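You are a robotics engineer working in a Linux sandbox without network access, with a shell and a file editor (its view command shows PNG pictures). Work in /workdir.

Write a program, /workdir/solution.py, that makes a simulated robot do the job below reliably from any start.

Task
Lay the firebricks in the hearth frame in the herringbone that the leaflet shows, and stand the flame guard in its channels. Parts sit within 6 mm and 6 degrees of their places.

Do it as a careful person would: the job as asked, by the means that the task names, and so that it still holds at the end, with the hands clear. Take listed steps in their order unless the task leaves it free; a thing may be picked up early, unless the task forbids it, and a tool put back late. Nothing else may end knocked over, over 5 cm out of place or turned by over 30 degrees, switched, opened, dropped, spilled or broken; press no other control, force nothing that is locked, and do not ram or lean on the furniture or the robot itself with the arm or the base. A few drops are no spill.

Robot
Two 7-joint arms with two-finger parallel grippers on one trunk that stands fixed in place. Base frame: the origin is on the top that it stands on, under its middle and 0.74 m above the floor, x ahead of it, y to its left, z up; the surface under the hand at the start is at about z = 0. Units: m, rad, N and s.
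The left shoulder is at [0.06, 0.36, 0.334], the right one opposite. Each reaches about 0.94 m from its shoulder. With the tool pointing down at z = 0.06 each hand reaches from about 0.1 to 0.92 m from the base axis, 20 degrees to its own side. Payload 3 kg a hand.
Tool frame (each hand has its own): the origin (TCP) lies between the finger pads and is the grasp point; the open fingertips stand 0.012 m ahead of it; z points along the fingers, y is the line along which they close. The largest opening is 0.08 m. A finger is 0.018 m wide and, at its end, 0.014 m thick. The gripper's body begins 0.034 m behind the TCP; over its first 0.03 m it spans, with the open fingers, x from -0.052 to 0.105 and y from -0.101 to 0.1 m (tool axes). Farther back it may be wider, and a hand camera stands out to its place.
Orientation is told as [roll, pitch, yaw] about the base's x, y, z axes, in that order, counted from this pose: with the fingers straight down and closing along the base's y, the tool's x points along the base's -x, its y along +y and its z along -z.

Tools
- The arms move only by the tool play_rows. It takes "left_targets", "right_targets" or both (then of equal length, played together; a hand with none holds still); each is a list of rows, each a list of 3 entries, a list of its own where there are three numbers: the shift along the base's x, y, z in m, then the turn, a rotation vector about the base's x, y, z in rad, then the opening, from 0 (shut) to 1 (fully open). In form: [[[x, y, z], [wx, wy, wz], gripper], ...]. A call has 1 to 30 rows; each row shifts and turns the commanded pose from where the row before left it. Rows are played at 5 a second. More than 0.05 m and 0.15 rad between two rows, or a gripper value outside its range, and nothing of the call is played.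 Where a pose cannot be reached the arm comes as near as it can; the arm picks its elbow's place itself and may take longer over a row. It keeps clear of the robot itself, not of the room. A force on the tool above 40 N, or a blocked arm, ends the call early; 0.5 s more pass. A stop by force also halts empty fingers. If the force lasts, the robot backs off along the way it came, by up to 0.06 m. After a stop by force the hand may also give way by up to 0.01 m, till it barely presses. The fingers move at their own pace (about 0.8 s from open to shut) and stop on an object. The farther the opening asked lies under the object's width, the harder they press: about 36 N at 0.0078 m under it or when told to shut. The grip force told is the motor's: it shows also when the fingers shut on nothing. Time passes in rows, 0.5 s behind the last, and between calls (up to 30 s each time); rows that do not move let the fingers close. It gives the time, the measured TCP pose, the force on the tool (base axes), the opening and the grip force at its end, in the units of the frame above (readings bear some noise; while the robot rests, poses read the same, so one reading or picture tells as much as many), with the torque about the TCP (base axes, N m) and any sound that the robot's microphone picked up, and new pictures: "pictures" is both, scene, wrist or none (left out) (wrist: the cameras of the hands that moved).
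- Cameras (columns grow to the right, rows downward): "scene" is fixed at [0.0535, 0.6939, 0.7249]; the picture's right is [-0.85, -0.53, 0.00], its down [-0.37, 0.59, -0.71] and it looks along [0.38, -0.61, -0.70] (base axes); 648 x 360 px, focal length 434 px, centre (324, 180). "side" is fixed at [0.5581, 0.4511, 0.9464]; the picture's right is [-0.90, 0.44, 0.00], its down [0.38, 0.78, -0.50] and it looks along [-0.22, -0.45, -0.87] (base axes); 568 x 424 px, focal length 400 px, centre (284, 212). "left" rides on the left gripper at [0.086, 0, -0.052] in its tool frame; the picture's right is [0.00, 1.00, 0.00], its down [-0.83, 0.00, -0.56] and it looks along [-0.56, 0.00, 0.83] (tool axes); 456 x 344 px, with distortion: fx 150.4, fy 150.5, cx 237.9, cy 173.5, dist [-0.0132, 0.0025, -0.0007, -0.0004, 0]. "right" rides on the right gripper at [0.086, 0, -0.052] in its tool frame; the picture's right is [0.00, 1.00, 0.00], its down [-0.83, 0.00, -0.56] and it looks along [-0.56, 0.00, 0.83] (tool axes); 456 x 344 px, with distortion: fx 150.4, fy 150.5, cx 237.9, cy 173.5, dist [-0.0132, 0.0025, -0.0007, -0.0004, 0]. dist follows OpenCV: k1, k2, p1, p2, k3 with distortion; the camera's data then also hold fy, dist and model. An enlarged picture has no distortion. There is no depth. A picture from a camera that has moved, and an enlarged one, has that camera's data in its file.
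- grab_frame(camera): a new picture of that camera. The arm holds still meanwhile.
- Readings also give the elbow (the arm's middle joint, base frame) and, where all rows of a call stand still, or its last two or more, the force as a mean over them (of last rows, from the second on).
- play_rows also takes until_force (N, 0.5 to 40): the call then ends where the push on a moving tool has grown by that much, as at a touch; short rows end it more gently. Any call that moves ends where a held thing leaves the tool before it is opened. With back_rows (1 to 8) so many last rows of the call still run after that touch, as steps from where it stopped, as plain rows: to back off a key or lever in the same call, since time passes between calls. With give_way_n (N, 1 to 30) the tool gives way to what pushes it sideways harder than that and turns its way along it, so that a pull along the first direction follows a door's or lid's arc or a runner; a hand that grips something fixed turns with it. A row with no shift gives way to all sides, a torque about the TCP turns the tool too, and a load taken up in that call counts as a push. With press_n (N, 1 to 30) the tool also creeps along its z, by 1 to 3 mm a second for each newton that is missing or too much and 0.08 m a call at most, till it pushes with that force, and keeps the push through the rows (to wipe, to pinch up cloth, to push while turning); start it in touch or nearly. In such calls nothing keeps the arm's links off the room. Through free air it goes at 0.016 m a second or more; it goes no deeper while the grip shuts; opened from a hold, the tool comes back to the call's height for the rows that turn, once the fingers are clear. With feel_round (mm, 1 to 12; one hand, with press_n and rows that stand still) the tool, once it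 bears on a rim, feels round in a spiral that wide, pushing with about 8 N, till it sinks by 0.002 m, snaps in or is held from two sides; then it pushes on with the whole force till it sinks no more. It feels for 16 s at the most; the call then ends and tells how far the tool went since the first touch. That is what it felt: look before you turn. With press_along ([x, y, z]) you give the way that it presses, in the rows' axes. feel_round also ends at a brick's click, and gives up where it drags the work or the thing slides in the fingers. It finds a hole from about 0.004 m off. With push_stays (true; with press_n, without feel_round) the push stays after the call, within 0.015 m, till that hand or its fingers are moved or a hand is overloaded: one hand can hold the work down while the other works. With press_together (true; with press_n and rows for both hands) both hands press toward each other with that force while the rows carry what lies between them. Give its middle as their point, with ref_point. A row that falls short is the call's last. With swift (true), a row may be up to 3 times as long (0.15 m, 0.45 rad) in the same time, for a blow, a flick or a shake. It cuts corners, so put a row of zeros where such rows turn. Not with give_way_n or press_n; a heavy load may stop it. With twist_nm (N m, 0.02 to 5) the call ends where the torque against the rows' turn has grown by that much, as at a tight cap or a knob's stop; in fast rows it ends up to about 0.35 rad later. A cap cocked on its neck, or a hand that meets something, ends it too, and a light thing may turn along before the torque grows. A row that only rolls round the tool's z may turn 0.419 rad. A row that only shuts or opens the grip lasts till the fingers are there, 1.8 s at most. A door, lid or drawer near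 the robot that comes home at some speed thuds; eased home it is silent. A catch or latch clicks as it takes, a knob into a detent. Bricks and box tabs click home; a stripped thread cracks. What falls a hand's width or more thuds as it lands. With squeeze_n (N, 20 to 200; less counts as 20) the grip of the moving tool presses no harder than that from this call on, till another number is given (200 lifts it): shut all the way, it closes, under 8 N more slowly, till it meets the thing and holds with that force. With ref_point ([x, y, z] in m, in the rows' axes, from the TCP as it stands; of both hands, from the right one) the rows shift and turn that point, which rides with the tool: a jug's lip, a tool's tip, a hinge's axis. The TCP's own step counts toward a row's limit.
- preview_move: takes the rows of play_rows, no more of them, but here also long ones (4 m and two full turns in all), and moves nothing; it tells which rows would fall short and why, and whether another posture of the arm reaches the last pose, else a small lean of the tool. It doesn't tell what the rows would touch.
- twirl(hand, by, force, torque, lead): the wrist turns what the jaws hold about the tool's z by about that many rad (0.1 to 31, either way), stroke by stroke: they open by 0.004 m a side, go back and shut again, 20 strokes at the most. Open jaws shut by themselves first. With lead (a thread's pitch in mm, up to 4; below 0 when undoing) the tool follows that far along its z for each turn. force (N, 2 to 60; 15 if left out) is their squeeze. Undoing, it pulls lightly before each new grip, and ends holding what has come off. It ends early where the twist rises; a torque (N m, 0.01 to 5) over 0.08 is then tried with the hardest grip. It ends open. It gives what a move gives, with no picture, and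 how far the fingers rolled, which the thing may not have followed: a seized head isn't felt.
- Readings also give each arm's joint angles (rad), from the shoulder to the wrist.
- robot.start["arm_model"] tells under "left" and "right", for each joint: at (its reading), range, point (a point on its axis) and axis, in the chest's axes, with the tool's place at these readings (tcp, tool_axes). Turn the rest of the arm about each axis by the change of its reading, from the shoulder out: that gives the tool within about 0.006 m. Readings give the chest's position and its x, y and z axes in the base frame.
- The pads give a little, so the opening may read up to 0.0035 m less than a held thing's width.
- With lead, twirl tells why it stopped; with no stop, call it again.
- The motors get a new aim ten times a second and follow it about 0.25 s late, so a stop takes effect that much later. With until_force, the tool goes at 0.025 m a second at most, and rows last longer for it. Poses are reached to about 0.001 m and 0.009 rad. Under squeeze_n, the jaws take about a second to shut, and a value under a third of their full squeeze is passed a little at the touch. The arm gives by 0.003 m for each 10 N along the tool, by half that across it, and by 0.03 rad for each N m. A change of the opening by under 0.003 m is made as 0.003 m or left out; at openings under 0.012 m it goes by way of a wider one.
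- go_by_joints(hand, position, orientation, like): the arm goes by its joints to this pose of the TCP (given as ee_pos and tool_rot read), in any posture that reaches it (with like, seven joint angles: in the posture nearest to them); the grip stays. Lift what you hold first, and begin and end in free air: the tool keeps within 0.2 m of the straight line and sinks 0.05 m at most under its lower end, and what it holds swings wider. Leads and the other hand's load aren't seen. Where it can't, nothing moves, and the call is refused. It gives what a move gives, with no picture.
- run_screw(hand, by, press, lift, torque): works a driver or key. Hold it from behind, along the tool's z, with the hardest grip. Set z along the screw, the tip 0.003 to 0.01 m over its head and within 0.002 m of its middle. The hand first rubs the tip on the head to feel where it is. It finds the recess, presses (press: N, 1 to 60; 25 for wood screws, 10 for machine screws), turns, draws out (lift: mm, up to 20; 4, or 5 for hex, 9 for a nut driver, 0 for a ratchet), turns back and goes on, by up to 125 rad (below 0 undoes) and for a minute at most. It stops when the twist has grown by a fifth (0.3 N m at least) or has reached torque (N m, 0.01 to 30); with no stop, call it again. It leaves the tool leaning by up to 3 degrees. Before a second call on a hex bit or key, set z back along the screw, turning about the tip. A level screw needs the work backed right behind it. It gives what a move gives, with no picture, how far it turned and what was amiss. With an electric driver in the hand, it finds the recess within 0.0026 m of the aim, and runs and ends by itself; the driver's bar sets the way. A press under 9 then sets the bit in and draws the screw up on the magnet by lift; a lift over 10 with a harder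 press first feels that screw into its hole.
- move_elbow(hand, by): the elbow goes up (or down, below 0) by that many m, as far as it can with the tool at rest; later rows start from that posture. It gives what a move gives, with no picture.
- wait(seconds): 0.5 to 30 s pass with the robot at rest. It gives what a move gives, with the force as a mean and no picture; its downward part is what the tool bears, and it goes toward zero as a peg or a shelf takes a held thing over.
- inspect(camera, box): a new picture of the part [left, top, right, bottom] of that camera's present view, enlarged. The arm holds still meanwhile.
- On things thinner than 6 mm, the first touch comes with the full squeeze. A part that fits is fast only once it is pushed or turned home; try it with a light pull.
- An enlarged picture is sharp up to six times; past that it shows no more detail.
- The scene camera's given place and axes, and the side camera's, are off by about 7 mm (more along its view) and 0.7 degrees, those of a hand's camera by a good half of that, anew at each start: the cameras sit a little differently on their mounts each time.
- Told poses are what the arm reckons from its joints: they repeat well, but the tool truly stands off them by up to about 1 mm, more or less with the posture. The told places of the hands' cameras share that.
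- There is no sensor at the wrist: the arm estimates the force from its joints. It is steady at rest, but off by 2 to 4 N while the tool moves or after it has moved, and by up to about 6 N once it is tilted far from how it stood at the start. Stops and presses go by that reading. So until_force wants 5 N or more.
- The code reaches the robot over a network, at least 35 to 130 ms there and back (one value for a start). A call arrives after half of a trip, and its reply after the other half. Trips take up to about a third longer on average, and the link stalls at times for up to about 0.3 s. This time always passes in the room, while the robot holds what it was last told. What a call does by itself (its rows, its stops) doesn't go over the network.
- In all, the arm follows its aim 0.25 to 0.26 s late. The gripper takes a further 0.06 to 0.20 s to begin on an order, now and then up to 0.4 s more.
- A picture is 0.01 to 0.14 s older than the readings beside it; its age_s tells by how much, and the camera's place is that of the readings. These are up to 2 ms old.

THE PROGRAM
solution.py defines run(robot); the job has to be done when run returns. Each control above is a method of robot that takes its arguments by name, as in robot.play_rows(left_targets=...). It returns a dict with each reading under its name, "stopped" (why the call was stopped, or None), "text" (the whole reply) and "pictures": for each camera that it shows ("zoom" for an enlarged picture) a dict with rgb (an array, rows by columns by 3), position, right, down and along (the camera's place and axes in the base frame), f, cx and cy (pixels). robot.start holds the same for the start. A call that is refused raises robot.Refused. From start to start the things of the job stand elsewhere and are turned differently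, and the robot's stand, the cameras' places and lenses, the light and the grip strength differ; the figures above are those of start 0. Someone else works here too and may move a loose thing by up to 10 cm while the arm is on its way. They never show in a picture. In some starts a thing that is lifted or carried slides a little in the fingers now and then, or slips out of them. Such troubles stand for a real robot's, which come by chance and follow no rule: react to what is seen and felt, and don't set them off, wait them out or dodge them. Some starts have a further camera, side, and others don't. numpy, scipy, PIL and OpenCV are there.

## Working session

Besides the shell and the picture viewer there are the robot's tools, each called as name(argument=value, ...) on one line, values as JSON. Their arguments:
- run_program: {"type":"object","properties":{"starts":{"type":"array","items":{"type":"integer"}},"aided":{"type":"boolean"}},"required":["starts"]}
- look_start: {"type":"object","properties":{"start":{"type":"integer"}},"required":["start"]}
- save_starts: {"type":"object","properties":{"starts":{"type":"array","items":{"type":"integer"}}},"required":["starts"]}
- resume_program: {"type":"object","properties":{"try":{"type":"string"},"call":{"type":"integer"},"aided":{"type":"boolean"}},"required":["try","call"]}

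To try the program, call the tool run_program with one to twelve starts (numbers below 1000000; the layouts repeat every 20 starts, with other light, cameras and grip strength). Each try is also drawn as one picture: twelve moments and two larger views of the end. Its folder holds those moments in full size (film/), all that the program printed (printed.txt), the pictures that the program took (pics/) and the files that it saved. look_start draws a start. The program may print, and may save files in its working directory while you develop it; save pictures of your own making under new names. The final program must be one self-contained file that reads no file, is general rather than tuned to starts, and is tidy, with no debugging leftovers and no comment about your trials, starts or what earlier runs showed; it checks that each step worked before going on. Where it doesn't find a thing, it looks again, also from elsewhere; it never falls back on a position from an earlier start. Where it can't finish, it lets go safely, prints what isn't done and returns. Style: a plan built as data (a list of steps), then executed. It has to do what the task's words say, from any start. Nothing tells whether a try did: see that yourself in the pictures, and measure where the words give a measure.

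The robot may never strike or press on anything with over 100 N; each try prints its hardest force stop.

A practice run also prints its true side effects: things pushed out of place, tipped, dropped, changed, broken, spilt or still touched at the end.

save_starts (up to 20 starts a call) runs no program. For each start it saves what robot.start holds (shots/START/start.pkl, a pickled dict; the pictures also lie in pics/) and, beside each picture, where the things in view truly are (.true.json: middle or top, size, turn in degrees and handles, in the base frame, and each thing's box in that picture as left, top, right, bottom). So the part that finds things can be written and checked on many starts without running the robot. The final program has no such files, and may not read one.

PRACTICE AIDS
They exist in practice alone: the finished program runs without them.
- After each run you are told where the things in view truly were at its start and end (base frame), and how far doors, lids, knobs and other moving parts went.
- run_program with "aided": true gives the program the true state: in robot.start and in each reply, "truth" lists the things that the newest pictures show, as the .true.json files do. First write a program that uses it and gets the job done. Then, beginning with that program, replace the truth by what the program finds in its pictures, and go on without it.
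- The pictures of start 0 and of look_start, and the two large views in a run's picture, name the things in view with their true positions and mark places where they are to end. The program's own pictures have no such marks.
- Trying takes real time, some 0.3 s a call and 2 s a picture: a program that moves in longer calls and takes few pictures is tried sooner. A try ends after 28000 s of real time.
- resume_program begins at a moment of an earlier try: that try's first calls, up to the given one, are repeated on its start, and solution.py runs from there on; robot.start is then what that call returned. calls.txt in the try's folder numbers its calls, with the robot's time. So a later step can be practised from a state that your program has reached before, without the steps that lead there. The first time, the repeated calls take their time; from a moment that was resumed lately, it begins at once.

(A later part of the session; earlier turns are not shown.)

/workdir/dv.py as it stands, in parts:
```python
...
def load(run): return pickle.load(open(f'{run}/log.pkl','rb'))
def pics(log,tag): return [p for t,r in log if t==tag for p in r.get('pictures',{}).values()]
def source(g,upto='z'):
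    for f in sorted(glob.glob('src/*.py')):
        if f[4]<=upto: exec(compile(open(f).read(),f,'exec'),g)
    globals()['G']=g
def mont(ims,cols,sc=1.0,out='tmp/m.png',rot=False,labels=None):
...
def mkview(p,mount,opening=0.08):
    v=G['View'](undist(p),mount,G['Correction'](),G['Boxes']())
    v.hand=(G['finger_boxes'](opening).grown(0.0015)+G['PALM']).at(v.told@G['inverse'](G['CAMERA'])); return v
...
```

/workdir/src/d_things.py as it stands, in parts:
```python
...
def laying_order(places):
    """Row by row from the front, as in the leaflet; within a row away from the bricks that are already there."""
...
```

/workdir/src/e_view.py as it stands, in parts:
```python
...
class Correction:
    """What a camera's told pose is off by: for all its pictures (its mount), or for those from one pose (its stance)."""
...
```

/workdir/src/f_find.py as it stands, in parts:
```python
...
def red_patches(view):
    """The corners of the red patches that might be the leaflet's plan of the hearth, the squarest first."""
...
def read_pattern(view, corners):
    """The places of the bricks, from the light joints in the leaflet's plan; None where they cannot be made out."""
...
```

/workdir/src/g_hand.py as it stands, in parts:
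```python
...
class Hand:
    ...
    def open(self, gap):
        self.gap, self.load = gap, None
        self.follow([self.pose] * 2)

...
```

```bash
cd /workdir; cat src/f_find.py src/g_hand.py; cat dv.py
```

```text
# ---------------------------------------------------------------------------------- finding things

GRID = 0.002
WORKTOP = (0.10, 0.66, -0.70, 0.70)


class PlanView:
    """Pictures laid onto a level plane, on a grid whose rows go with x and whose columns go with y."""

    def __init__(self, views, z, hiders, area=WORKTOP):
        x, y = np.meshgrid(np.arange(area[0], area[1], GRID), np.arange(area[2], area[3], GRID), indexing="ij")
        self.views, self.points = views, np.dstack([x, y, np.full(x.shape, z)])
        self.pixels = [view.project(self.points)[0] for view in views]
        self.shown = np.array([view.shows(self.points, hiders) for view in views])

    def layers(self, image_of):
        return np.array([read(image_of(view), pixels) for view, pixels in zip(self.views, self.pixels)])

    @staticmethod
    def agreed(layers, valid, otherwise=0.0):
        """The least value that any valid layer gives."""
        return np.where(valid.any(0), np.where(valid, layers, np.inf).min(0), otherwise).astype(np.float32)

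    def peaks(self, terms, turns, count):
        """The best (score, pose) of a pattern. Each term is (image, weight, spans to cover, spans to leave out)."""
        size = int(np.hypot(*np.abs([span for term in terms for span in term[2]]).reshape(-1, 2, 2).max((0, 2))) / GRID) + 1
        u, v = np.mgrid[-size:size + 1, -size:size + 1] * GRID
        best, best_turn = np.full(self.points.shape[:2], -9.0), np.zeros(self.points.shape[:2])
        for turn in turns:
            x, y = u * np.cos(turn) + v * np.sin(turn), v * np.cos(turn) - u * np.sin(turn)

            def within(spans):
                return sum((x >= x0) & (x <= x1) & (y >= y0) & (y <= y1) for x0, x1, y0, y1 in spans) > 0

            score = 0
            for image, weight, cover, leave in terms:
                mask = (within(cover) > within(leave)).astype(np.float32)
                score = score + cv2.filter2D(image, -1, weight * mask / mask.sum(), borderType=cv2.BORDER_CONSTANT)
            best_turn[score > best] = turn
            best = np.maximum(best, score)
        tops = np.argwhere(best >= cv2.dilate(best, np.ones((9, 9))))
        tops = tops[np.argsort(-best[tuple(tops.T)])[:count]]
        return [(best[i, j], flat_pose(*self.points[i, j], best_turn[i, j])) for i, j in tops]


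def oblong(half_x, half_y, more=0.0):
    return [(-half_x - more, half_x + more, -half_y - more, half_y + more)]


def darkness(view):
    return np.clip((0.62 - view.grey / np.percentile(view.grey, 75)) / 0.3, 0, 1) * (view.redness < RED_LEVEL)


def clay(view):
    return np.clip((view.redness - RED_LEVEL) / 0.1 + 0.5, 0, 1)


def creases(view):
    log = np.log(view.grey + 15)
    return np.minimum(np.hypot(*np.gradient(log)) / 0.06, 1)


def best_fit(views, bodies, uncertainty, hiders, search):
    """Fits each of the bodies by itself and gives the one whose edges are borne out best."""
    for body, reach in itertools.product(bodies, (search, search / 2)):
        fit_edges(views, {body: uncertainty}, hiders, reach)
    return max(bodies, key=lambda body: body.match * body.seen / (body.seen + 10))


def find_frame(views, hiders):
    plan = PlanView(views, 0.010, hiders)
    dark = plan.agreed(plan.layers(darkness), plan.shown)
    outline = oblong(0.130, 0.114)
    terms = [(dark, 1.0, outline, oblong(0.130, 0.114, -0.008)), (dark, -1.0, oblong(0.130, 0.114, 0.010), outline)]
    _, middle = plan.peaks(terms, np.arange(0, np.pi, 0.04), 1)[0]
    guesses = [Body(FRAME, middle @ flat_pose(0, 0, -0.010, turn) @ pose((0, -0.009, 0)), "iron") for turn in (0, np.pi)]
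    frame = best_fit(views, guesses, spread(0.006, 0.003, 0.01, 0.03), hiders, 0.01)
    return frame if frame.match > 0.6 and frame.seen > 150 else None


def find_holders(views, hiders):
    """The pair of posts on the parts board in which the guard is kept."""
    plan = PlanView(views, BOARD_TOP + POST_HEIGHT / 2, hiders)
    dark = (plan.layers(darkness) * plan.shown).sum(0) / np.maximum(plan.shown.sum(0), 1)
    dark = cv2.morphologyEx(dark.astype(np.float32), cv2.MORPH_TOPHAT, np.ones((15, 15)))
    ends = [(-0.114, -0.098, -0.005, 0.005), (0.098, 0.114, -0.005, 0.005)]
    terms = [(dark, 1.0, ends, []), (dark, -1.0, oblong(0.08, 0.01), [])]
    guesses = [Body(POSTS, shifted(at, (0, 0, -POST_HEIGHT / 2)), "iron") for _, at in plan.peaks(terms, np.arange(0, np.pi, 0.03), 4)]
    for guess in guesses:
        fit_edges(views, {guess: spread(0.004, 0.001, 0.003, 0.03)}, hiders + GUARD.at(guess.pose @ GUARD_IN_POSTS), 0.006)
    holders = max(guesses, key=lambda body: body.seen * (body.match - 0.4))
    return holders if holders.match > 0.5 and holders.seen > 12 else None


def find_side_wall(view, hiders):
    """The y of the wall on the right: the outermost line that runs the whole length of the top."""
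    plan = PlanView([view], 0.0, hiders, (0.12, 0.60, -0.85, -0.45))
    log = np.log(plan.layers(lambda v: v.rgb)[0] + 15)
    steps = np.median((log[:, 6:] - log[:, :-6]) * (plan.shown[0, :, 6:] & plan.shown[0, :, :-6])[..., None], 0)
    strength = np.linalg.norm(steps, axis=1) + 2 * np.abs(steps[:, 0] - steps[:, 2])
    lines = np.flatnonzero((strength >= cv2.dilate(strength, np.ones((15, 1)))[:, 0]) & (strength > 0.15))
    return plan.points[0, lines[0] + 3 if len(lines) else plan.shown[0].any(0).argmax(), 1]


LOOSE = spread(0.005, 0.006, 0.15, 0.08)


def find_bricks(views, wanted, known, hiders, tops, area=WORKTOP):
    """Bricks other than the known ones whose top faces lie near these heights; `wanted` says how many of each length."""
    guesses, found, behind = [], [], boxes_of(known)
    for top in tops:
        plan = PlanView(views, top, hiders + behind, area)
        telling = plan.shown.copy()
        for view, layer in zip(views, telling):
            layer[layer] = ~behind.hide(view.at_height(view.project(plan.points[layer])[0], 0.0), view.eye)
        red = plan.layers(clay)
        red = np.where(telling.any(0), plan.agreed(red, telling), 0.6 * plan.agreed(red, plan.shown))
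        edges = np.array([cv2.dilate(layer, np.ones((2, 2))) for layer in plan.layers(creases)])
        edges = ((edges * plan.shown).sum(0) / np.maximum(plan.shown.sum(0), 1)).astype(np.float32)
        for cells in (c for c in wanted if wanted[c] > 0):
            face = new_brick(cells, np.eye(4)).half[:2]
            terms = [(red, 1.0, oblong(*face, -0.001), []), (red, -0.45, oblong(*face, 0.006), oblong(*face, 0.001)),
                     (edges, 0.4, oblong(*face, 0.0015), oblong(*face, -0.0015)), (edges, -0.4, oblong(*face, -0.005), [])]
            guesses += [(score + 0.1 * cells, new_brick(cells, shifted(at, (0, 0, -HALF_HEIGHT))))
                        for score, at in plan.peaks(terms, np.arange(0, cells * np.pi / 2, np.pi / 40), 8 + 3 * wanted[cells]) if score > 0.4]
    for _, brick in sorted(guesses, key=lambda guess: -guess[0]):
        if sum(b.cells == brick.cells for b in found) >= wanted[brick.cells] or brick.boxes.gap_to(boxes_of(found)) < -0.008:
            continue
        others = boxes_of(found) + behind
        fit_edges(views, {brick: LOOSE}, hiders + others, 0.007)
        if is_brick(views, brick, hiders + others) and brick.boxes.gap_to(others) > -0.005:
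            found.append(brick)
    return found


def is_brick(views, brick, hiders):
    """Whether the views bear out a fitted brick: its edges are there, and its top is red and has no joint."""
    top = apply(brick.pose, FILLING[FILLING[:, 2] > 0] * (brick.half - (0.004, 0.004, 0)) + (0, 0, 0.001))
    reds = np.concatenate([read(view.redness, view.project(top)[0])[view.shows(top, hiders)] for view in views])
    return brick.match > 0.6 and brick.seen > 20 and len(reds) > 30 and (reds > RED_LEVEL).mean() > 0.95


def red_patches(view):
    """The corners of the red patches that might be the leaflet's plan of the hearth, the squarest first."""
    mask = cv2.morphologyEx((view.redness > RED_LEVEL).astype(np.uint8), cv2.MORPH_CLOSE, np.ones((int(view.focal / 100) + 2,) * 2))
    patches = []
    for contour in cv2.findContours(mask, cv2.RETR_EXTERNAL, cv2.CHAIN_APPROX_NONE)[0]:
        pixels = contour[:, 0].astype(float)
        rays = view.rays(pixels)
        right, up = -rays[:, 1] / rays[:, 0], rays[:, 2] / rays[:, 0]
        corners = pixels[[(s * right + t * up).argmax() for t in (-1, 1) for s in (-1, 1)]]
        corners += 0.5 * np.sign(corners - corners.mean(0))
        points = view.at_height(corners, PANEL[:, 2])
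        misfit = np.abs((points - points.mean(0)) - (PANEL - PANEL.mean(0))).max()
        if misfit < 0.02:
            patches.append((misfit, corners))
    return [corners for _, corners in sorted(patches, key=lambda patch: patch[0])]


def leaflet_pose(view, corners):
    points = view.at_height(corners, PANEL[:, 2])
    x, y, _ = points[0] + points[2] - points[1] - points[3]
    turn = flat_pose(0, 0, 0, np.arctan2(-x, y))
    return shifted(turn, points.mean(0) - apply(turn, PANEL.mean(0)))


def read_pattern(view, corners):
    """The places of the bricks, from the light joints in the leaflet's plan; None where they cannot be made out."""
    size = 40
    to_plan = cv2.getPerspectiveTransform(corners.astype(np.float32), np.float32([(0, 0), (COLUMNS, 0), (0, ROWS), (COLUMNS, ROWS)]) * size)
    plan = cv2.warpPerspective(view.rgb[..., 1], to_plan, (COLUMNS * size, ROWS * size))
    borders = []
    for row, column, (columns, rows) in itertools.product(range(ROWS), range(COLUMNS), ((2, 1), (1, 2))):
        if column + columns <= COLUMNS and row + rows <= ROWS:
            pair = plan[row * size:(row + rows) * size, column * size:(column + columns) * size]
            profile = (pair if columns == 2 else pair.T)[8:-8, size - 12:size + 12].mean(0)
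            borders.append((profile[6:-6].max() - np.median(profile), Place(column, row, columns, rows)))
    borders.sort(key=lambda border: border[0])
    places = [place for _, place in borders[:BRICKS[2]]]
    covered = {(p.column + i, p.row + j) for p in places for i in range(p.columns) for j in range(p.rows)}
    if len(covered) < 2 * BRICKS[2] or borders[BRICKS[2]][0] < 1.5 * borders[BRICKS[2] - 1][0]:
        return None
    return places + [Place(i, j, 1, 1) for i in range(COLUMNS) for j in range(ROWS) if (i, j) not in covered]


# ---------------------------------------------------------------------------------- moving the hands

@dataclass
class Scene:
    """What is known of the room and of the things in it."""
    room: Boxes = field(default_factory=lambda: TRUNK)
    frame: Body = None
    holders: Body = None
    guard: Body = None
    loose: list = field(default_factory=list)
    laid: dict = field(default_factory=dict)

    def boxes(self, *without):
        things = [self.frame, self.holders, self.guard, *self.loose, *self.laid.values()]
        return self.room + boxes_of(thing for thing in things if thing and thing not in without)


def glide(a, b, step=0.04, long_way=False):
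    """The poses of the rows that lead from a to b."""
    swing = wrap(yaw_of(b) - yaw_of(a))
    swing -= long_way * np.copysign(2 * np.pi, swing)
    lean = turn_between(a, flat_pose(0, 0, 0, -swing) @ b)
    count = int(max(distance(a, b) / step, (abs(swing) + np.linalg.norm(lean)) / 0.13)) + 1
    return [flat_pose(*(a[:3, 3] + t * (b[:3, 3] - a[:3, 3])), t * swing) @ pose(turn=t * lean) @ shifted(a, -a[:3, 3])
            for t in np.arange(1, count + 1) / count]


def raised(a, by):
    return shifted(a, by * UP)


def hand_boxes(opening):
    return HAND_BODY + finger_boxes(opening)


class Hand:
    """One arm with its gripper and camera. `load` is the body that it holds, `held` that body's pose in the tool frame."""

    def __init__(self, robot, side, readings, scene):
        self.robot, self.side, self.readings, self.scene = robot, side, readings, scene
        chest = pose(readings["chest position"])
        chest[:3, :3] = np.array(readings["chest axes"]).T
        self.arm = Arm(readings["arm_model"][side], chest)
        self.lens = readings["pictures"][side]
        self.mount, self.stance = Correction(), Correction()
        self.rest = tool_pose(0.40, self.arm.shoulder[1], 0.45)
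        self.resting = self.joints
        self.other = self.load = self.held = None
        self.gap = MAX_OPENING

    @property
    def pose(self):
        result = pose(self.readings[f"{self.side}_ee_pos"])
        result[:3, :3] = Rotation.from_euler("xyz", self.readings[f"{self.side}_tool_rot"]).as_matrix()
        return result @ FINGERS_DOWN

    @property
    def joints(self):
        return np.array(self.readings[f"{self.side}_joint angles"])

    @property
    def opening(self):
        return self.readings[f"{self.side}_opening"]

    @property
    def shell(self):
        """The hand and its load, in the tool frame."""
        return hand_boxes(max(self.gap, self.opening)) + (self.load.shape.at(self.held) if self.load else Boxes())

    # ---- looking

    def look(self, points=None, margin=6):
        """A picture of all that the camera sees, or one enlarged to these points."""
        size = np.array(self.lens["rgb"].shape[1::-1])
        box = [0, 0, *size]
        if points is not None:
            local = apply(inverse(self.pose @ CAMERA @ self.mount.pose), points)
            pixels = self.lens["f"] * local[:, :2] / np.maximum(local[:, 2:], 0.01) + (self.lens["cx"], self.lens["cy"])
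            low, high = (pixels.min(0) - margin).clip(0, size), (pixels.max(0) + margin).clip(0, size)
            half = size / 2 * np.clip(((high - low) / size).max(), 1 / 6, 1)
            middle = ((low + high) / 2).clip(half, size - half)
            box = [*(middle - half), *(middle + half)]
        picture = self.robot.inspect(camera=self.side, box=[int(round(v)) for v in box])["pictures"]["zoom"]
        return View(picture, self.mount, self.stance, (finger_boxes(self.opening).grown(0.0015) + PALM).at(self.pose))

    # ---- single moves

    def command(self, control, **arguments):
        reply = control(**arguments)
        self.readings.update(reply)
        self.stance = Correction()
        if self.load:
            self.load.pose = self.pose @ self.held
        if reply["stopped"]:
            raise Trouble(f"the {self.side} hand was stopped: {reply['stopped']}")

    def rows(self, path):
        return {f"{self.side}_targets": [[(b[:3, 3] - a[:3, 3]).tolist(), turn_between(a, b).tolist(), self.gap / MAX_OPENING]
                                         for a, b in zip([self.pose] + path, path)]}

    def follow(self, path, **options):
        for first in range(0, len(path), 30):
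            part = path[first:first + 30]
            self.command(self.robot.play_rows, **self.rows(part), **options)
            if distance(self.pose, part[-1]) > 0.006 or np.linalg.norm(turn_between(self.pose, part[-1])) > 0.05:
                raise Trouble(f"the {self.side} arm fell short")

    def move(self, goal, step=0.02, **options):
        self.follow(glide(self.pose, goal, step) + [goal], **options)

    def settle(self, goal):
        """Takes out what is left of a move's error."""
        for _ in range(3):
            if distance(self.pose, goal) > 0.0003 or np.linalg.norm(turn_between(self.pose, goal)) > 0.003:
                self.move(goal, 0.005)

    def feel_to(self, goal, force=12):
        """Moves slowly, so that a touch stops the hand gently."""
        self.move(goal, 0.003, until_force=force)

    def open(self, gap):
        self.gap, self.load = gap, None
        self.follow([self.pose] * 2)

    def shut(self):
        self.gap = 0.0
        self.follow([self.pose] * 2)

    def hold(self, body):
        self.load, self.held = body, inverse(self.pose) @ body.pose

    # ---- postures and routes

    def slack(self, joints, others=None):
        """The room that postures have to spare toward the arm itself, the other arm and the room."""
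        arm, balls = self.arm, self.arm.balls(joints)
        other = self.other.arm.balls(self.other.joints if others is None else others)
        outer = (arm.links >= 2) & (arm.links <= 7)
        return np.min([arm.own_gap(joints, balls) - 0.029, arm.gap_to_balls(joints, balls, other, self.other.arm.radii) - 0.03,
                       (self.scene.room.distance_to(balls[..., outer, :]) - arm.radii[outer]).min(-1) - 0.012], 0)

    def strain(self, joints):
        """How awkward postures are: about 0.5 with the elbow up, 2 with the wrist turned over."""
        ends = np.minimum(joints - self.arm.low, self.arm.high - joints)
        return 0.3 * np.abs(joints[..., 2]) + 0.6 * np.abs(joints[..., 4]) + 2 * np.maximum(0.25 - ends, 0).sum(-1)

    def track(self, joints, path, others=None):
        """The postures along a path from these joints; None where the arm cannot follow it freely."""
        postures = self.arm.track(joints, path) if path else joints[None]
        return postures if postures is not None and self.slack(postures, others).min() > 0 else None

    def postures(self, goal, then=(), others=None):
        """Postures at the goal from which the arm can go on along `then`, the least awkward first."""
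        joints = self.arm.postures(goal).reshape(-1, 7)
        joints = joints[~np.isnan(joints[:, 0])]
        tried = []
        for posture in joints[self.slack(joints, others) > 0] if len(joints) else ():
            tried.append((self.strain(posture), posture))
        last = None
        for _, posture in sorted(tried, key=lambda pair: pair[0])[:40]:
            if last is None or np.abs(posture - last).max() > 0.15:
                last = posture
                if self.track(posture, list(then), others) is not None:
                    yield posture

    def allowed(self, path):
        """Asks the robot whether it can follow the path."""
        thinned = path[::-len(path) // 30][::-1]
        return not path or "fall short" not in self.robot.preview_move(**self.rows(thinned))["text"]

    def routes(self, goal):
        """Paths to the goal, up, across and down, on which the hand and its load touch nothing; the lowest first."""
        start, shell, things = self.pose, self.shell, self.scene.boxes(self.load)
        step = 0.025 if self.load else 0.04
        for height, detour, long_way in itertools.product((0.0, 0.075, 0.095, 0.125, 0.18, 0.32), (False, True), (False, True)):
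            a, b = (raised(end, max(0.0, height - end[2, 3])) for end in (start, goal))
            across = glide(a, b, step, long_way)
            if detour:
                middle = across[len(across) // 2]
                middle = shifted(middle, (0.37 - middle[0, 3], 0, 0))
                across = glide(a, middle, step) + glide(middle, b, step)
            if all(shell.at(tool).gap_to(things) > 0.009 for tool in across[::-1] + [a]):
                yield glide(start, a, 0.02) + [a] + across + [b] + glide(b, goal, 0.025)

    def sweeps(self, posture):
        """Ways in joint space to the posture, as lists of postures, on which nothing is touched."""
        start, shell, things = self.joints, self.shell, self.scene.boxes(self.load)
        for shoulder, elbow in ((0, 0), (0.15, 0.15), (0.1, 0.35), (0.4, 0.1), (0.4, 0.4), (0.3, 0.8), (0.8, 0.5)):
            lift = np.array([0, shoulder, 0, elbow, 0, 0, 0])
            stops = [start, *(start + t * (posture - start) - lift * min(1, 4 * t * (1 - t) + 0.25) for t in (0.25, 0.5, 0.75)), posture]
            sweep = np.concatenate([np.linspace(a, b, int(np.abs(b - a).max() / 0.06) + 2) for a, b in zip(stops, stops[1:])])
            if (((sweep > self.arm.low) & (sweep < self.arm.high)).all() and self.slack(sweep).min() > -0.005
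                    and all(shell.at(tool).gap_to(things) > 0.012 for tool in self.arm.forward(sweep))):
                yield stops[1:]

    def swing(self, stops):
        for posture in stops:
            tool = self.arm.forward(posture)
            orientation = Rotation.from_matrix((tool @ FINGERS_DOWN)[:3, :3]).as_euler("xyz")
            try:
                self.command(self.robot.go_by_joints, hand=self.side, position=tool[:3, 3].tolist(),
                             orientation=orientation.tolist(), like=posture.tolist())
            except self.robot.Refused as refusal:
                raise Trouble(f"the {self.side} arm cannot change its posture: {refusal}") from refusal

    def travel(self, choices):
        """Goes to one of the choices (goal, then), so that the arm can go on along `then`. Gives that choice's index."""
        best = [next(self.postures(*choice), None) for choice in choices]
        order = sorted((k for k, posture in enumerate(best) if posture is not None), key=lambda k: (
            2 * self.strain(best[k]) + 0.3 * abs(best[k][6] - self.joints[6])))
        for k in order:
            goal, then = choices[k]
            for path in itertools.islice(self.routes(goal), 8):
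                postures = self.track(self.joints, path + list(then))
                if (postures is not None and self.strain(postures[len(path) - 1]) < self.strain(best[k]) + 0.6
                        and self.allowed(path + list(then))):
                    self.follow(path)
                    return k
        for k, above, rise in itertools.product(order, (0.0, 0.03, 0.08), (0.0, 0.03)):
            goal, then = choices[k]
            climb, descent = glide(self.pose, raised(self.pose, rise), 0.01), glide(raised(goal, above), goal, 0.02)
            if rise and (self.track(self.joints, climb) is None or not self.allowed(climb)):
                continue
            for posture in itertools.islice(self.postures(raised(goal, above), descent + list(then)), 4):
                stops = next(self.sweeps(posture), None)
                if stops:
                    self.swing(stops)
                    if self.allowed(descent + list(then)):
                        self.follow(descent)
                        return k
        raise Trouble(f"the {self.side} arm finds no way")

    def go(self, goal):
        self.travel([(goal, ())])

    def park(self):
        if distance(self.pose, self.rest) > 0.01:
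            self.go(self.rest)
            self.resting = self.joints


import pickle,glob,cv2,numpy as np,time,sys
np.set_printoptions(precision=2,suppress=True,linewidth=200)
def load(run): return pickle.load(open(f'{run}/log.pkl','rb'))
def pics(log,tag): return [p for t,r in log if t==tag for p in r.get('pictures',{}).values()]
def source(g,upto='z'):
    for f in sorted(glob.glob('src/*.py')):
        if f[4]<=upto: exec(compile(open(f).read(),f,'exec'),g)
    globals()['G']=g
def mont(ims,cols,sc=1.0,out='tmp/m.png',rot=False,labels=None):
    o=[]
    for k,i in enumerate(ims):
        if i.ndim==2: i=np.dstack([i]*3)
        i=np.clip(i,0,255).astype(np.uint8)[...,::-1]
        if rot: i=i[::-1,::-1]
        i=cv2.resize(np.ascontiguousarray(i),None,fx=sc,fy=sc,interpolation=cv2.INTER_CUBIC if sc>1 else cv2.INTER_AREA)
        if labels: cv2.putText(i,str(labels[k]),(3,12),0,0.45,(0,255,255),1)
        o.append(i)
    H=max(i.shape[0] for i in o);W=max(i.shape[1] for i in o)
    M=np.zeros(((len(o)+cols-1)//cols*H,cols*W,3),np.uint8)
    for k,i in enumerate(o): M[k//cols*H:k//cols*H+i.shape[0],k%cols*W:k%cols*W+i.shape[1]]=i
    cv2.imwrite(out,M)
def draw(view,bodies,others=None,sc=1.5,gamma=0.7):
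    im=cv2.resize((255*(view.rgb/255)**gamma).astype(np.uint8),None,fx=sc,fy=sc,interpolation=cv2.INTER_CUBIC)
    for b in bodies:
        oth=G['boxes_of'](o for o in bodies if o is not b)+(others if others is not None else G['Boxes']())
        P,n,o=G['edge_samples'](view,b,oth)
        if not len(P): continue
        U=view.project(P)[0]; m,s=G['find_edges'](view,U,n,o,b.finish,2.5)
        for u,ok in zip(U,(np.abs(m)<1.8)&(s>0.15)):
            cv2.circle(im,tuple(np.round(((u+0.5)*sc-0.5)*8).astype(int).tolist()),7,(0,255,0) if ok else (0,80,255),-1,cv2.LINE_AA,3)
    return im
def undist(p):
    if 'dist' not in p: return p
    K=np.array([[p['f'],0,p['cx']-.5],[0,p['fy'],p['cy']-.5],[0,0,1]]); K2=K.copy(); K2[1,1]=p['f']
    return dict(p,rgb=cv2.undistort(p['rgb'],K,p['dist'],None,K2))
def mkview(p,mount,opening=0.08):
    v=G['View'](undist(p),mount,G['Correction'](),G['Boxes']())
    v.hand=(G['finger_boxes'](opening).grown(0.0015)+G['PALM']).at(v.told@G['inverse'](G['CAMERA'])); return v
TRUTH=pickle.load(open('/workdir/truth20.pkl','rb'))
def true_frame(t): return G['flat_pose'](t['centre'][0],t['centre'][1],0,np.radians(t['yaw']))@G['pose']((0,-0.009,0))
```

```bash
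cd /workdir; cat tmp/t17.py; echo -----; cat tmp/t18.py; echo -----; cat solution.py; ls runs; python -c "
import pickle
T=pickle.load(open('truth20.pkl','rb'))
for t in T[0]: print(t)
"
```

```text
import sys; sys.path.insert(0,'.')
from dv import *
source(globals(),'f')
L=load('runs/004_start1'); 
for t,r in L:
    if 'pictures' in r and t!='start':
        for k,p in r['pictures'].items(): print(t,k,p['position'],p['f'])
p=L[0][1]['pictures']['left']; v=mkview(p,Correction()); print((inverse(tool_pose(*L[0][1]['left_ee_pos']))@v.told).round(3),CAMERA.round(3))
for s in range(1,11):
    L=load(f'runs/004_start{s}'); TR={t['name']:t for t in TRUTH[s]}; m=Correction(); t0=time.time()
    w=mkview(pics(L,'lf')[0],m); z=mkview(pics(L,'lfz2')[0],m); z1=mkview(pics(L,'lfz')[0],m)
    c=red_patches(w); c2=red_patches(z); lp=leaflet_pose(z,c2[0]) if c2 else leaflet_pose(w,c[0]); pat=read_pattern(z,c2[0]) if c2 else None
    t=TR.get('firebrick hearth leaflet')
    print(s,len(c),len(c2),lp[:3,3]*1000,np.degrees(yaw_of(lp)).round(1),t and (t['centre'],t['yaw']),pat and ' '.join(f'{p.column}{p.row}{p.columns}{p.rows}' for p in laying_order(pat)))
    print('   wall',find_side_wall(mkview(pics(L,'rb')[0],m),LEAFLET.at(lp)).round(3),end=' ')
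    fr=find_frame([mkview(pics(L,'fr')[0],m),mkview(pics(L,'frz')[0],m)],LEAFLET.at(lp))
    if fr: d=inverse(true_frame(TR['hearth frame']))@fr.pose; print('frame',d[:3,3]*1000,np.degrees(yaw_of(d)).round(1),round(fr.match,2),fr.seen,round(time.time()-t0,1))
    else: print('no frame')
-----
import sys; sys.path.insert(0,'.')
from dv import *
source(globals(),'f')
ims=[]
for s in range(1,11):
    L=load(f'runs/004_start{s}'); TR={t['name']:t for t in TRUTH[s]}; m=Correction(); t0=time.time()
    w=mkview(pics(L,'lf')[0],m); lf=LEAFLET.at(leaflet_pose(w,red_patches(w)[0]))
    fv=[mkview(pics(L,'fr')[0],m),mkview(pics(L,'frz')[0],m)]
    if s==7:
        for turn in (0,np.pi):
            b=Body(FRAME,true_frame(TR['hearth frame'])@pose((0,0.009,0),(0,0,turn))@pose((0,-0.009,0)),'iron'); fit_edges(fv,{b:spread(0.006,0.003,0.01,0.03)},lf,0.01); print(b.match,b.seen,b.position); ims.append(draw(fv[1],[b]))
    fr=Body(FRAME,true_frame(TR['hearth frame']),'iron'); fit_edges(fv,{fr:spread(0.001,0.0003,0.001,0.01),m:MOUNT_ERROR},lf,0.01)
    mr=Correction(); rv=[mkview(pics(L,t)[0],mr) for t in('rb','rbz')]; lv=[mkview(pics(L,t)[0],m) for t in('lb','lbz')]
    fit_edges(rv,{fr:spread(0.001,0.0003,0.001,0.01),mr:MOUNT_ERROR},lf,0.01)
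    t0=time.time(); h=find_holders(rv,lf+fr.boxes.grown(0.01)); g=TR['flame guard']
    print(s,'holders',h and ((h.position-g['centre'])[:2]*1000,wrap(np.degrees(yaw_of(h.pose))-g['yaw'],180).round(1),round(h.match,2),h.seen),round(time.time()-t0,1))
    gb=GUARD.at(flat_pose(*g['centre'],np.radians(g['yaw']))).grown(0.003); t0=time.time()
    B=[]
    for v,area in((rv,(0.1,0.66,-0.7,0.0)),(lv,(0.1,0.66,0.0,0.7))): B+=find_bricks(v,{2:8,1:4},B,lf+gb+fr.boxes,[0.028],area)
    T=[t for t in TRUTH[s] if t['name'].endswith('firebrick')]; out=[]
    for b in B:
        t=min(T,key=lambda t:np.linalg.norm(b.position-t['centre'])); 
        out.append(f"{'' if t['name'].startswith(['','sq','lo'][b.cells]) else 'KIND'}{np.linalg.norm((b.position-t['centre']))*1000:.0f}/{wrap(np.degrees(yaw_of(b.pose))-t['yaw'],90*b.cells):.0f}/{np.degrees(tilt_of(b.pose))-t['tilt']:.0f}/{b.match:.2f}")
    print('   ',len(B),len(T),' '.join(out),round(time.time()-t0,1))
    if len(B)!=12: ims+=[draw(rv[1],B),draw(lv[1],B)]
mont(ims[:6],2,rot=True)
-----
"""Lays the firebricks in the hearth frame as the leaflet shows and stands the flame guard in its channels.

The job is a list of steps (see make_plan), which run() works through. All things are found with
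the two hand cameras: a coarse search in a plan view, then a fit of their edges. Lengths are in
metres, angles in radians, and a pose is a 4 x 4 matrix in the base frame.
"""
import itertools
from dataclasses import dataclass, field

import cv2
import numpy as np
from scipy.spatial.transform import Rotation

HANDS = ("left", "right")
UP = np.array([0.0, 0.0, 1.0])


class Trouble(Exception):
    """A step did not work out."""


# ---------------------------------------------------------------------------------- geometry

def pose(position=(0, 0, 0), turn=(0, 0, 0)):
    """The pose with this position and rotation vector."""
    result = np.eye(4)
    result[:3, :3] = cv2.Rodrigues(np.array(turn, float))[0]
    result[:3, 3] = position
    return result


def flat_pose(x, y, z, yaw=0.0):
    return pose((x, y, z), (0, 0, yaw))


def shifted(a, by):
    return pose(by) @ a


def inverse(a):
    result = np.eye(4)
    result[:3, :3] = a[:3, :3].T
    result[:3, 3] = -a[:3, :3].T @ a[:3, 3]
    return result


def apply(a, points):
    return np.asarray(points) @ a[:3, :3].T + a[:3, 3]


def turn_between(a, b):
    """The rotation vector, in base axes, that takes pose a to pose b."""
    return Rotation.from_matrix(b[:3, :3] @ a[:3, :3].T).as_rotvec()


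def distance(a, b):
    return float(np.linalg.norm(a[:3, 3] - b[:3, 3]))


def yaw_of(a):
    return float(np.arctan2(a[1, 0], a[0, 0]))


def tilt_of(a):
    return float(np.arccos(min(1.0, abs(a[2, 2]))))


def levelled(a):
    return flat_pose(*a[:3, 3], yaw_of(a))


def wrap(angle, period=2 * np.pi):
    return (angle + period / 2) % period - period / 2


def unit(v):
    return v / np.linalg.norm(v, axis=-1, keepdims=True)


FINGERS_DOWN = pose(turn=(0, np.pi, 0))
CORNERS = np.array(list(itertools.product((-1.0, 1.0), repeat=3)))


def tool_pose(x, y, z, yaw=0.0, pitch=0.0):
    """A tool pose; a positive pitch turns the hand camera toward straight down."""
    return flat_pose(x, y, z, yaw) @ pose(turn=(0, pitch, 0)) @ FINGERS_DOWN


class Boxes:
    """A set of oriented boxes."""

    def __init__(self, poses=(), halves=()):
        self.poses = np.array(poses, float).reshape(-1, 4, 4)
        self.halves = np.array(halves, float).reshape(-1, 3)

    @classmethod
    def spanning(cls, *spans):
        """Boxes from spans (x0, x1, y0, y1, z0, z1)."""
        spans = np.array(spans, float).reshape(-1, 3, 2)
        return cls([pose(s.mean(1)) for s in spans], np.abs(spans[..., 1] - spans[..., 0]) / 2)

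    def __len__(self):
        return len(self.poses)

    def __add__(self, other):
        return Boxes(np.concatenate([self.poses, other.poses]), np.concatenate([self.halves, other.halves]))

    def at(self, a):
        return Boxes(a @ self.poses, self.halves)

    def grown(self, by):
        return Boxes(self.poses, self.halves + by)

    def corners(self):
        return np.concatenate([apply(a, CORNERS * half) for a, half in zip(self.poses, self.halves)])

    def local(self, points):
        """Points (..., 3) in the axes of each box: (..., box, 3)."""
        return np.einsum("...bi,bij->...bj", points[..., None, :] - self.poses[:, :3, 3], self.poses[:, :3, :3])

    def distance_to(self, points):
        """The signed distance from each point to the nearest box."""
        if not len(self):
            return np.ones(points.shape[:-1])
        over = np.abs(self.local(points)) - self.halves
        return (np.linalg.norm(np.maximum(over, 0), axis=-1) + np.minimum(over.max(-1), 0)).min(-1)

    def gap_to(self, other):
        """The smallest gap between the two sets along a separating axis; negative where they overlap."""
        if not len(self) or not len(other):
            return 1.0
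        a, b = np.broadcast_arrays(self.poses[:, None, :3, :3].swapaxes(2, 3), other.poses[None, :, :3, :3].swapaxes(2, 3))
        crossed = np.cross(a[:, :, :, None], b[:, :, None]).reshape(len(self), len(other), 9, 3)
        axes = np.concatenate([a, b, crossed], 2)
        length = np.linalg.norm(axes, axis=-1)
        between = other.poses[None, :, :3, 3] - self.poses[:, None, :3, 3]
        gap = (np.abs(axes @ between[..., None]) - np.abs(axes @ a.swapaxes(2, 3)) @ self.halves[:, None, :, None]
               - np.abs(axes @ b.swapaxes(2, 3)) @ other.halves[None, :, :, None])[..., 0]
        return float(np.where(length > 1e-3, gap / np.maximum(length, 1e-3), -1.0).max(-1).min())

    def hide(self, points, eye):
        """Which of the points are hidden from the eye by a box."""
        if not len(self):
            return np.zeros(len(points), bool)
        start = self.local(points)
        way = self.local(eye) - start
        way[np.abs(way) < 1e-9] = 1e-9
        low, high = (-self.halves - start) / way, (self.halves - start) / way
        enter, leave = np.minimum(low, high).max(-1), np.maximum(low, high).min(-1)
        return ((enter < leave) & (leave > 0) & (enter < 1)).any(-1)


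# ---------------------------------------------------------------------------------- the arms

FINGERTIP = 0.012
MAX_OPENING = 0.08
HAND_BODY = Boxes.spanning((-0.021, 0.021, -0.101, 0.101, -0.060, -0.034), (-0.031, 0.031, -0.103, 0.103, -0.105, -0.060),
                           (-0.052, -0.028, -0.022, 0.022, -0.090, -0.040), (0.030, 0.080, -0.012, 0.012, -0.105, -0.060),
                           (0.072, 0.112, -0.022, 0.022, -0.088, -0.044))


def finger_boxes(opening):
    """The pads and the shanks of the fingers, in the tool frame."""
    y = opening / 2
    return Boxes.spanning(*[span for s in (-1, 1) for span in (
        (-0.009, 0.009, s * y, s * (y + 0.014), -0.009, FINGERTIP),
        (-0.011, 0.011, s * (y + 0.003), s * (y + 0.027), -0.034, -0.009))])


def spin(axis, angles):
    """Rotation matrices about one axis."""
    cross = np.cross(np.eye(3), axis)
    angles = np.asarray(angles)[..., None, None]
    return np.eye(3) + np.sin(angles) * cross + (1 - np.cos(angles)) * (cross @ cross)


def angle_about(axis, a, b):
    """The turn about the axis that takes vectors a to vectors b."""
    a, b = a - (a @ axis)[..., None] * axis, b - (b @ axis)[..., None] * axis
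    return np.arctan2(np.cross(a, b) @ axis, (a * b).sum(-1))


def two_turns(first, second, a, b, sign):
    """Angles about two perpendicular axes with spin(first) spin(second) a = b; NaN where there are none."""
    rest = (a * a).sum(-1) - (b @ first) ** 2 - (a @ second) ** 2
    rest = sign * np.sqrt(np.where(rest >= 0, rest, np.nan))
    middle = (b @ first)[..., None] * first + (a @ second)[..., None] * second + rest[..., None] * np.cross(first, second)
    return angle_about(first, middle, b), angle_about(second, a, middle)


class Arm:
    """Kinematics of one arm with a spherical shoulder, and its links as strings of balls."""

    def __init__(self, model, chest):
        self.rest = np.array(model["at"])
        self.low, self.high = np.array(model["range"]).T
        self.points = apply(chest, model["point"])
        self.axes = unit(np.array(model["axis"]) @ chest[:3, :3].T)
        tool = pose(model["tcp"])
        tool[:3, :3] = Rotation.from_matrix(np.array(model["tool_axes"]).T).as_matrix()
        self.tool = chest @ tool
        self.shoulder = self.points[0]
        self.links, self.centres, self.radii = self._balls()

    def _balls(self):
        shoulder, _, upper, elbow, wrist, _, flange = self.points
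        axes, ahead = self.axes, self.tool[:3, 2]
        forearm = axes[4] * np.sign(axes[4] @ (wrist - elbow))
        root = wrist - forearm * (forearm @ (wrist - elbow))
        side = axes[5] * np.sign(axes[5, 1])
        head = flange + ahead * (ahead @ (wrist - flange))
        tcp, across, camera = self.tool[:3, 3], self.tool[:3, 1], self.tool[:3, 0]
        strings = [(0, shoulder - 0.30 * UP, shoulder - 0.22 * UP, 0.075, 3), (0, shoulder - 0.18 * UP, shoulder - 0.06 * UP, 0.062, 4),
                   (1, shoulder - 0.07 * axes[1], shoulder + 0.07 * axes[1], 0.062, 3),
                   (2, shoulder + 0.25 * (upper - shoulder), shoulder + 0.8 * (upper - shoulder), 0.064, 4),
                   (3, elbow - 0.055 * axes[3], elbow + 0.055 * axes[3], 0.062, 3),
                   (4, root + 0.06 * forearm, root + 0.17 * forearm, 0.062, 3),
                   (5, root + 0.22 * forearm + 0.05 * side, wrist + 0.075 * side, 0.045, 4),
                   (6, wrist, head - 0.01 * ahead, 0.058, 3), (7, head + 0.05 * ahead, head + 0.085 * ahead, 0.052, 2),
                   (8, tcp - 0.068 * ahead - 0.075 * across, tcp - 0.068 * ahead + 0.075 * across, 0.04, 5),
                   (8, tcp - 0.066 * ahead - 0.03 * camera, tcp - 0.066 * ahead + 0.09 * camera, 0.03, 4),
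                   (8, tcp - 0.008 * ahead - 0.04 * across, tcp - 0.008 * ahead + 0.04 * across, 0.02, 3)]
        balls = [(link, a + t * (b - a), radius) for link, a, b, radius, count in strings for t in np.linspace(0, 1, count)]
        return (np.array(column) for column in zip(*balls))

    def _motions(self, joints):
        """How each link has moved from the rest posture: (..., link, 4, 4)."""
        motion = np.broadcast_to(np.eye(4), joints.shape[:-1] + (4, 4))
        motions = [motion]
        for k in range(7):
            step = np.array(motions[0])
            step[..., :3, :3] = spin(self.axes[k], joints[..., k] - self.rest[k])
            step[..., :3, 3] = self.points[k] - step[..., :3, :3] @ self.points[k]
            motion = motion @ step
            motions.append(motion)
        return np.stack(motions + [motion], -3)

    def forward(self, joints):
        return self._motions(np.asarray(joints))[..., 7, :, :] @ self.tool

    def balls(self, joints):
        motions = self._motions(np.asarray(joints))[..., self.links, :, :]
        return (motions[..., :3, :3] @ self.centres[..., None])[..., 0] + motions[..., :3, 3]

    def postures(self, target, margin=0.06):
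        """The joint angles that reach the target: (branch, angle of the last joint, 7), NaN where none do."""
        axes, shoulder, elbow, wrist, flange = self.axes, *self.points[[0, 3, 4, 6]]
        last = np.linspace(self.low[6] + margin, self.high[6] - margin, 72) - self.rest[6]
        whole = target @ inverse(self.tool)
        undo = spin(axes[6], -last)
        turn = whole[:3, :3] @ undo
        reach = apply(whole, undo @ (wrist - flange) + flange) - shoulder
        fore, back = (v - (v @ axes[3]) * axes[3] for v in (wrist - elbow, shoulder - elbow))
        cosine = (fore @ fore + back @ back - (reach ** 2).sum(-1)) / (2 * np.linalg.norm(fore) * np.linalg.norm(back))
        folded = angle_about(axes[3], fore, back)
        bend = folded - np.sign(folded) * np.arccos(np.where(np.abs(cosine) <= 1, cosine, np.nan))
        bent = spin(axes[3], bend)
        seen_from_forearm = (wrist - elbow) + (elbow - shoulder) @ bent
        seen_from_hand = (reach[:, None] @ turn)[:, 0]
        branches = []
        for wrist_sign, shoulder_sign in itertools.product((1, -1), repeat=2):
            fifth, sixth = two_turns(axes[4], axes[5], seen_from_hand, seen_from_forearm, wrist_sign)
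            inner = turn @ spin(axes[5], -sixth) @ spin(axes[4], -fifth) @ bent.swapaxes(1, 2)
            first, second = two_turns(axes[0], axes[1], axes[2], inner @ axes[2], shoulder_sign)
            third = angle_about(axes[2], axes[1], spin(axes[1], -second) @ spin(axes[0], -first) @ inner @ axes[1])
            branches.append(np.stack([first, second, third, bend, fifth, sixth, last], -1))
        middle = (self.low + self.high) / 2
        joints = middle + wrap(np.array(branches) + self.rest - middle)
        joints[~((joints >= self.low + margin - 1e-6) & (joints <= self.high - margin + 1e-6)).all(-1)] = np.nan
        return joints

    def own_gap(self, joints, balls):
        """The gap between the arm's outer links and its own base and upper arm."""
        inner, outer = self.links <= 2, (self.links >= 5) & (self.links <= 7)
        gaps = (np.linalg.norm(balls[..., inner, None, :] - balls[..., None, outer, :], axis=-1)
                - self.radii[inner, None] - self.radii[outer]).min((-1, -2))
        tool = self.forward(joints)
        local = (balls[..., inner, :] - tool[..., None, :3, 3]) @ tool[..., :3, :3]
        return np.minimum(gaps, (HAND_BODY.distance_to(local) - self.radii[inner]).min(-1))

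    def gap_to_balls(self, joints, balls, centres, radii):
        """The gap between this arm and the balls of the other one."""
        links = self.links <= 7
        gaps = (np.linalg.norm(balls[..., links, None, :] - centres, axis=-1) - self.radii[links, None] - radii).min((-1, -2))
        tool = self.forward(joints)
        local = (centres - tool[..., None, :3, 3]) @ tool[..., :3, :3]
        return np.minimum(gaps, (HAND_BODY.distance_to(local) - radii).min(-1))



import pickle
def P(*a): print(*a,file=open('out.txt','a'))
def run(robot):
    np.set_printoptions(precision=3,suppress=True,linewidth=200)
    st=dict(robot.start); h='right'
    chest=pose(st['chest position']); arm=Arm(st['arm_model'][h],chest)
    def now():
        T=pose(st[h+'_ee_pos']); T[:3,:3]=Rotation.from_euler('xyz',st[h+'_tool_rot']).as_matrix(); return T@FINGERS_DOWN
    def rep(tag,r):
        st.update(r); P(tag,r['clock'],np.array(r[h+'_ee_pos']),np.array(r[h+'_tool_rot']),np.array(r[h+'_joint angles']),np.array(r[h+'_elbow']),r[h+'_opening'],r[h+'_wrist_force'],r['stopped'],'|',' '.join(l for l in r['text'].split('\n') if not l.startswith(('left_','right_','clock','chest')))[:260])
    def go(T,g,tag,step=0.03,**k):
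        a=now(); d=T[:3,3]-a[:3,3]; w=turn_between(a,T); n=int(max(np.linalg.norm(d)/step,np.linalg.norm(w)/0.14))+1
        rep(tag,robot.play_rows(right_targets=[[list(d/n),list(w/n),g]]*n,**k))
    def best(T):
        q=arm.postures(T).reshape(-1,7); q=q[~np.isnan(q).any(1)]
        if not len(q): return None,-1
        b=arm.balls(q); g=arm.own_gap(q,b); wall=(b[...,1]-arm.radii).min(1)+0.65
        s=np.minimum(np.minimum(g,wall),0.05)-0.003*np.abs(q[:,2])-0.002*np.abs(q[:,4]); k=s.argmax(); return q[k],g[k]
    def joints(T,q,tag):
        e=Rotation.from_matrix((T@inverse(FINGERS_DOWN))[:3,:3]).as_euler('xyz')
        P('want',q)
        try: r=robot.go_by_joints(hand=h,position=T[:3,3].tolist(),orientation=e.tolist(),like=q.tolist()); rep(tag,r)
        except robot.Refused as e: P('refused',e)
    go(tool_pose(0.45,-0.3,0.3),0.8,'back')
    go(tool_pose(0.38,-0.3,0.2),0.8,'back')

    for x,y,yaw,dz in [(0.224,-0.29,np.radians(-18),0.10),(0.226+0.02,-0.442,np.radians(28),0.04),(0.28,-0.33,0.3,0.04),(0.30,-0.40,1.5,0.04)]:
        opts=[]
        for flip in(0,np.pi):
            G=tool_pose(x,y,0.06,yaw+flip); q,g=best(G); P(flip,q,g); opts.append((g,flip))
        flip=max(opts)[1]; G=tool_pose(x,y,0.06,yaw+flip); H=shifted(G,(0,0,dz)); q,g=best(H); P('hover gap',g)
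        if q is None: continue
        go(shifted(now(),(0,0,0.001)),0.8,'pre')
        joints(H,q,'gbj')
        P(robot.preview_move(right_targets=[[[0,0,-dz],[0,0,0],0.8]])['text'][:300])
        go(G,0.8,'down1'); qq=np.array(st[h+'_joint angles']); P('gap',arm.own_gap(qq,arm.balls(qq)))
        go(H,0.8,'up'); a=now()
        for t in (0.25,0.5,0.75,1):
            go(shifted(a,t*(np.array([0.33,-0.05,0.1])-a[:3,3])),0.8,'carry'); qq=np.array(st[h+'_joint angles']); P('gap',arm.own_gap(qq,arm.balls(qq)))
        T=tool_pose(0.38,-0.3,0.2); joints(T,best(T)[0],'gbj2')
002_start1
003_start0
004_start1
004_start10
004_start2
004_start3
004_start4
004_start5
004_start6
004_start7
004_start8
004_start9
005_start0
006_start0
007_start0
008_start0
009_start0
{'name': 'hearth frame', 'centre': [0.294, -0.054, 0.015], 'size': [0.259, 0.227, 0.03], 'yaw': -101.0, 'tilt': 0, 'foot_top_z': [0.0, 0.03], 'box': [273, 169, 344, 251]}
{'name': 'long firebrick', 'centre': [0.346, -0.499, 0.018], 'size': [0.099, 0.049, 0.022], 'yaw': 86.0, 'tilt': 8, 'foot_top_z': [0.0, 0.036], 'box': [200, 88, 223, 114]}
{'name': 'square firebrick', 'centre': [0.442, -0.398, 0.019], 'size': [0.049, 0.049, 0.022], 'yaw': 72.0, 'tilt': 0, 'foot_top_z': [0.008, 0.03], 'box': [184, 124, 202, 142]}
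{'name': 'long firebrick', 'centre': [0.329, -0.293, 0.019], 'size': [0.099, 0.049, 0.022], 'yaw': -93.0, 'tilt': 0, 'foot_top_z': [0.008, 0.03], 'box': [228, 128, 253, 155]}
{'name': 'square firebrick', 'centre': [0.447, -0.285, 0.019], 'size': [0.049, 0.049, 0.022], 'yaw': -30.0, 'tilt': 0, 'foot_top_z': [0.008, 0.03], 'box': [194, 151, 215, 169]}
{'name': 'long firebrick', 'centre': [0.226, -0.442, 0.019], 'size': [0.099, 0.049, 0.022], 'yaw': 28.0, 'tilt': 0, 'foot_top_z': [0.008, 0.03], 'box': [237, 86, 268, 115]}
{'name': 'long firebrick', 'centre': [0.224, -0.29, 0.019], 'size': [0.099, 0.049, 0.022], 'yaw': -18.0, 'tilt': 0, 'foot_top_z': [0.008, 0.03], 'box': [257, 123, 291, 143]}
{'name': 'long firebrick', 'centre': [0.32, 0.371, 0.019], 'size': [0.099, 0.049, 0.022], 'yaw': 82.0, 'tilt': 0, 'foot_top_z': [0.008, 0.03], 'box': [344, 327, 383, 380]}
{'name': 'long firebrick', 'centre': [0.497, 0.264, 0.019], 'size': [0.099, 0.049, 0.022], 'yaw': -173.0, 'tilt': 0, 'foot_top_z': [0.008, 0.03], 'box': [245, 323, 294, 368]}
{'name': 'long firebrick', 'centre': [0.232, 0.217, 0.019], 'size': [0.099, 0.049, 0.022], 'yaw': -93.0, 'tilt': 0, 'foot_top_z': [0.008, 0.03], 'box': [342, 256, 380, 301]}
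{'name': 'square firebrick', 'centre': [0.368, 0.25, 0.019], 'size': [0.049, 0.049, 0.022], 'yaw': -135.0, 'tilt': 0, 'foot_top_z': [0.008, 0.03], 'box': [305, 300, 331, 328]}
{'name': 'square firebrick', 'centre': [0.437, 0.373, 0.019], 'size': [0.049, 0.049, 0.022], 'yaw': -152.0, 'tilt': 0, 'foot_top_z': [0.008, 0.03], 'box': [301, 362, 333, 397]}
{'name': 'long firebrick', 'centre': [0.236, 0.32, 0.019], 'size': [0.099, 0.049, 0.022], 'yaw': -91.0, 'tilt': 0, 'foot_top_z': [0.008, 0.03], 'box': [362, 292, 404, 341]}
{'name': 'flame guard', 'centre': [0.49, -0.368, 0.038], 'size': [0.22, 0.003, 0.06], 'yaw': -93.0, 'tilt': 0, 'foot_top_z': [0.008, 0.068], 'box': [167, 108, 191, 170]}
{'name': 'firebrick hearth leaflet', 'centre': [0.646, -0.067, 0.133], 'size': [0.42, 0.193, 0.265], 'yaw': -91.0, 'tilt': 0, 'foot_top_z': [0.0, 0.265], 'box': [79, 133, 227, 346]}
{'name': 'parts board', 'centre': [0.351, 0.277, 0.004], 'size': [0.26, 0.32, 0.008], 'yaw': -93.0, 'tilt': 0, 'foot_top_z': [0.0, 0.008], 'box': [246, 251, 418, 410]}
```

View /workdir/start0/pics/000_side.png

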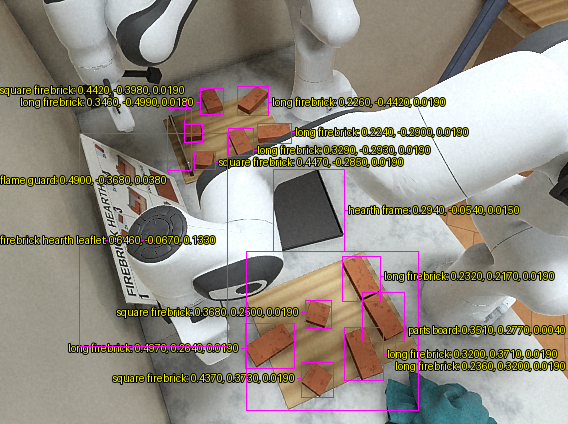

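View /workdir/start0/pics/000_scene.png

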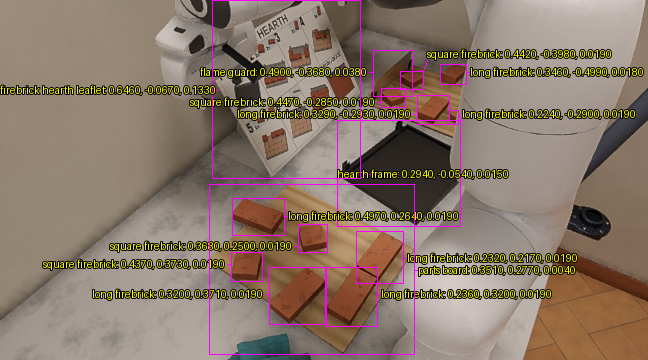

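```bash
cd /workdir; cat > tmp/t19.py <<'E'
import sys; sys.path.insert(0,'.')
from dv import *
source(globals(),'f')
ims=[pics(load(f'runs/004_start{s}'),'lfz')[0]['rgb'] for s in (1,2)]
mont(ims,2,1.4)
for s in range(1,11):
    L=load(f'runs/004_start{s}'); m=Correction(); z=mkview(pics(L,'lfz2')[0],m); c=red_patches(z)
    pat=read_pattern(z,c[0]) if c else None
    print(s,pat and ' '.join(f'{p.column}{p.row}{p.columns}{p.rows}' for p in laying_order(pat)))
E
python tmp/t19.py
```

```text
1 0021 2011 3012 4011 4112 1121 0112 1212 2221 2311 3321 0311
2 0021 2011 3012 4011 4112 1121 0112 1212 2221 2311 3321 0311
3 0021 2011 3012 4011 4112 1121 0112 1212 2221 2311 3321 0311
4 0021 2011 3012 4011 4112 1121 0112 1212 2221 2311 3321 0311
5 0021 2011 3012 4011 4112 1121 0112 1212 2221 2311 3321 0311
6 0021 2011 3012 4011 4112 1121 0112 1212 2221 2311 3321 0311
7 0021 2011 3012 4011 4112 1121 0112 1212 2221 2311 3321 0311
8 0021 2011 3012 4011 4112 1121 0112 1212 2221 2311 3321 0311
9 None
10 0021 2011 3012 4011 4112 1121 0112 1212 2221 2311 3321 0311
```

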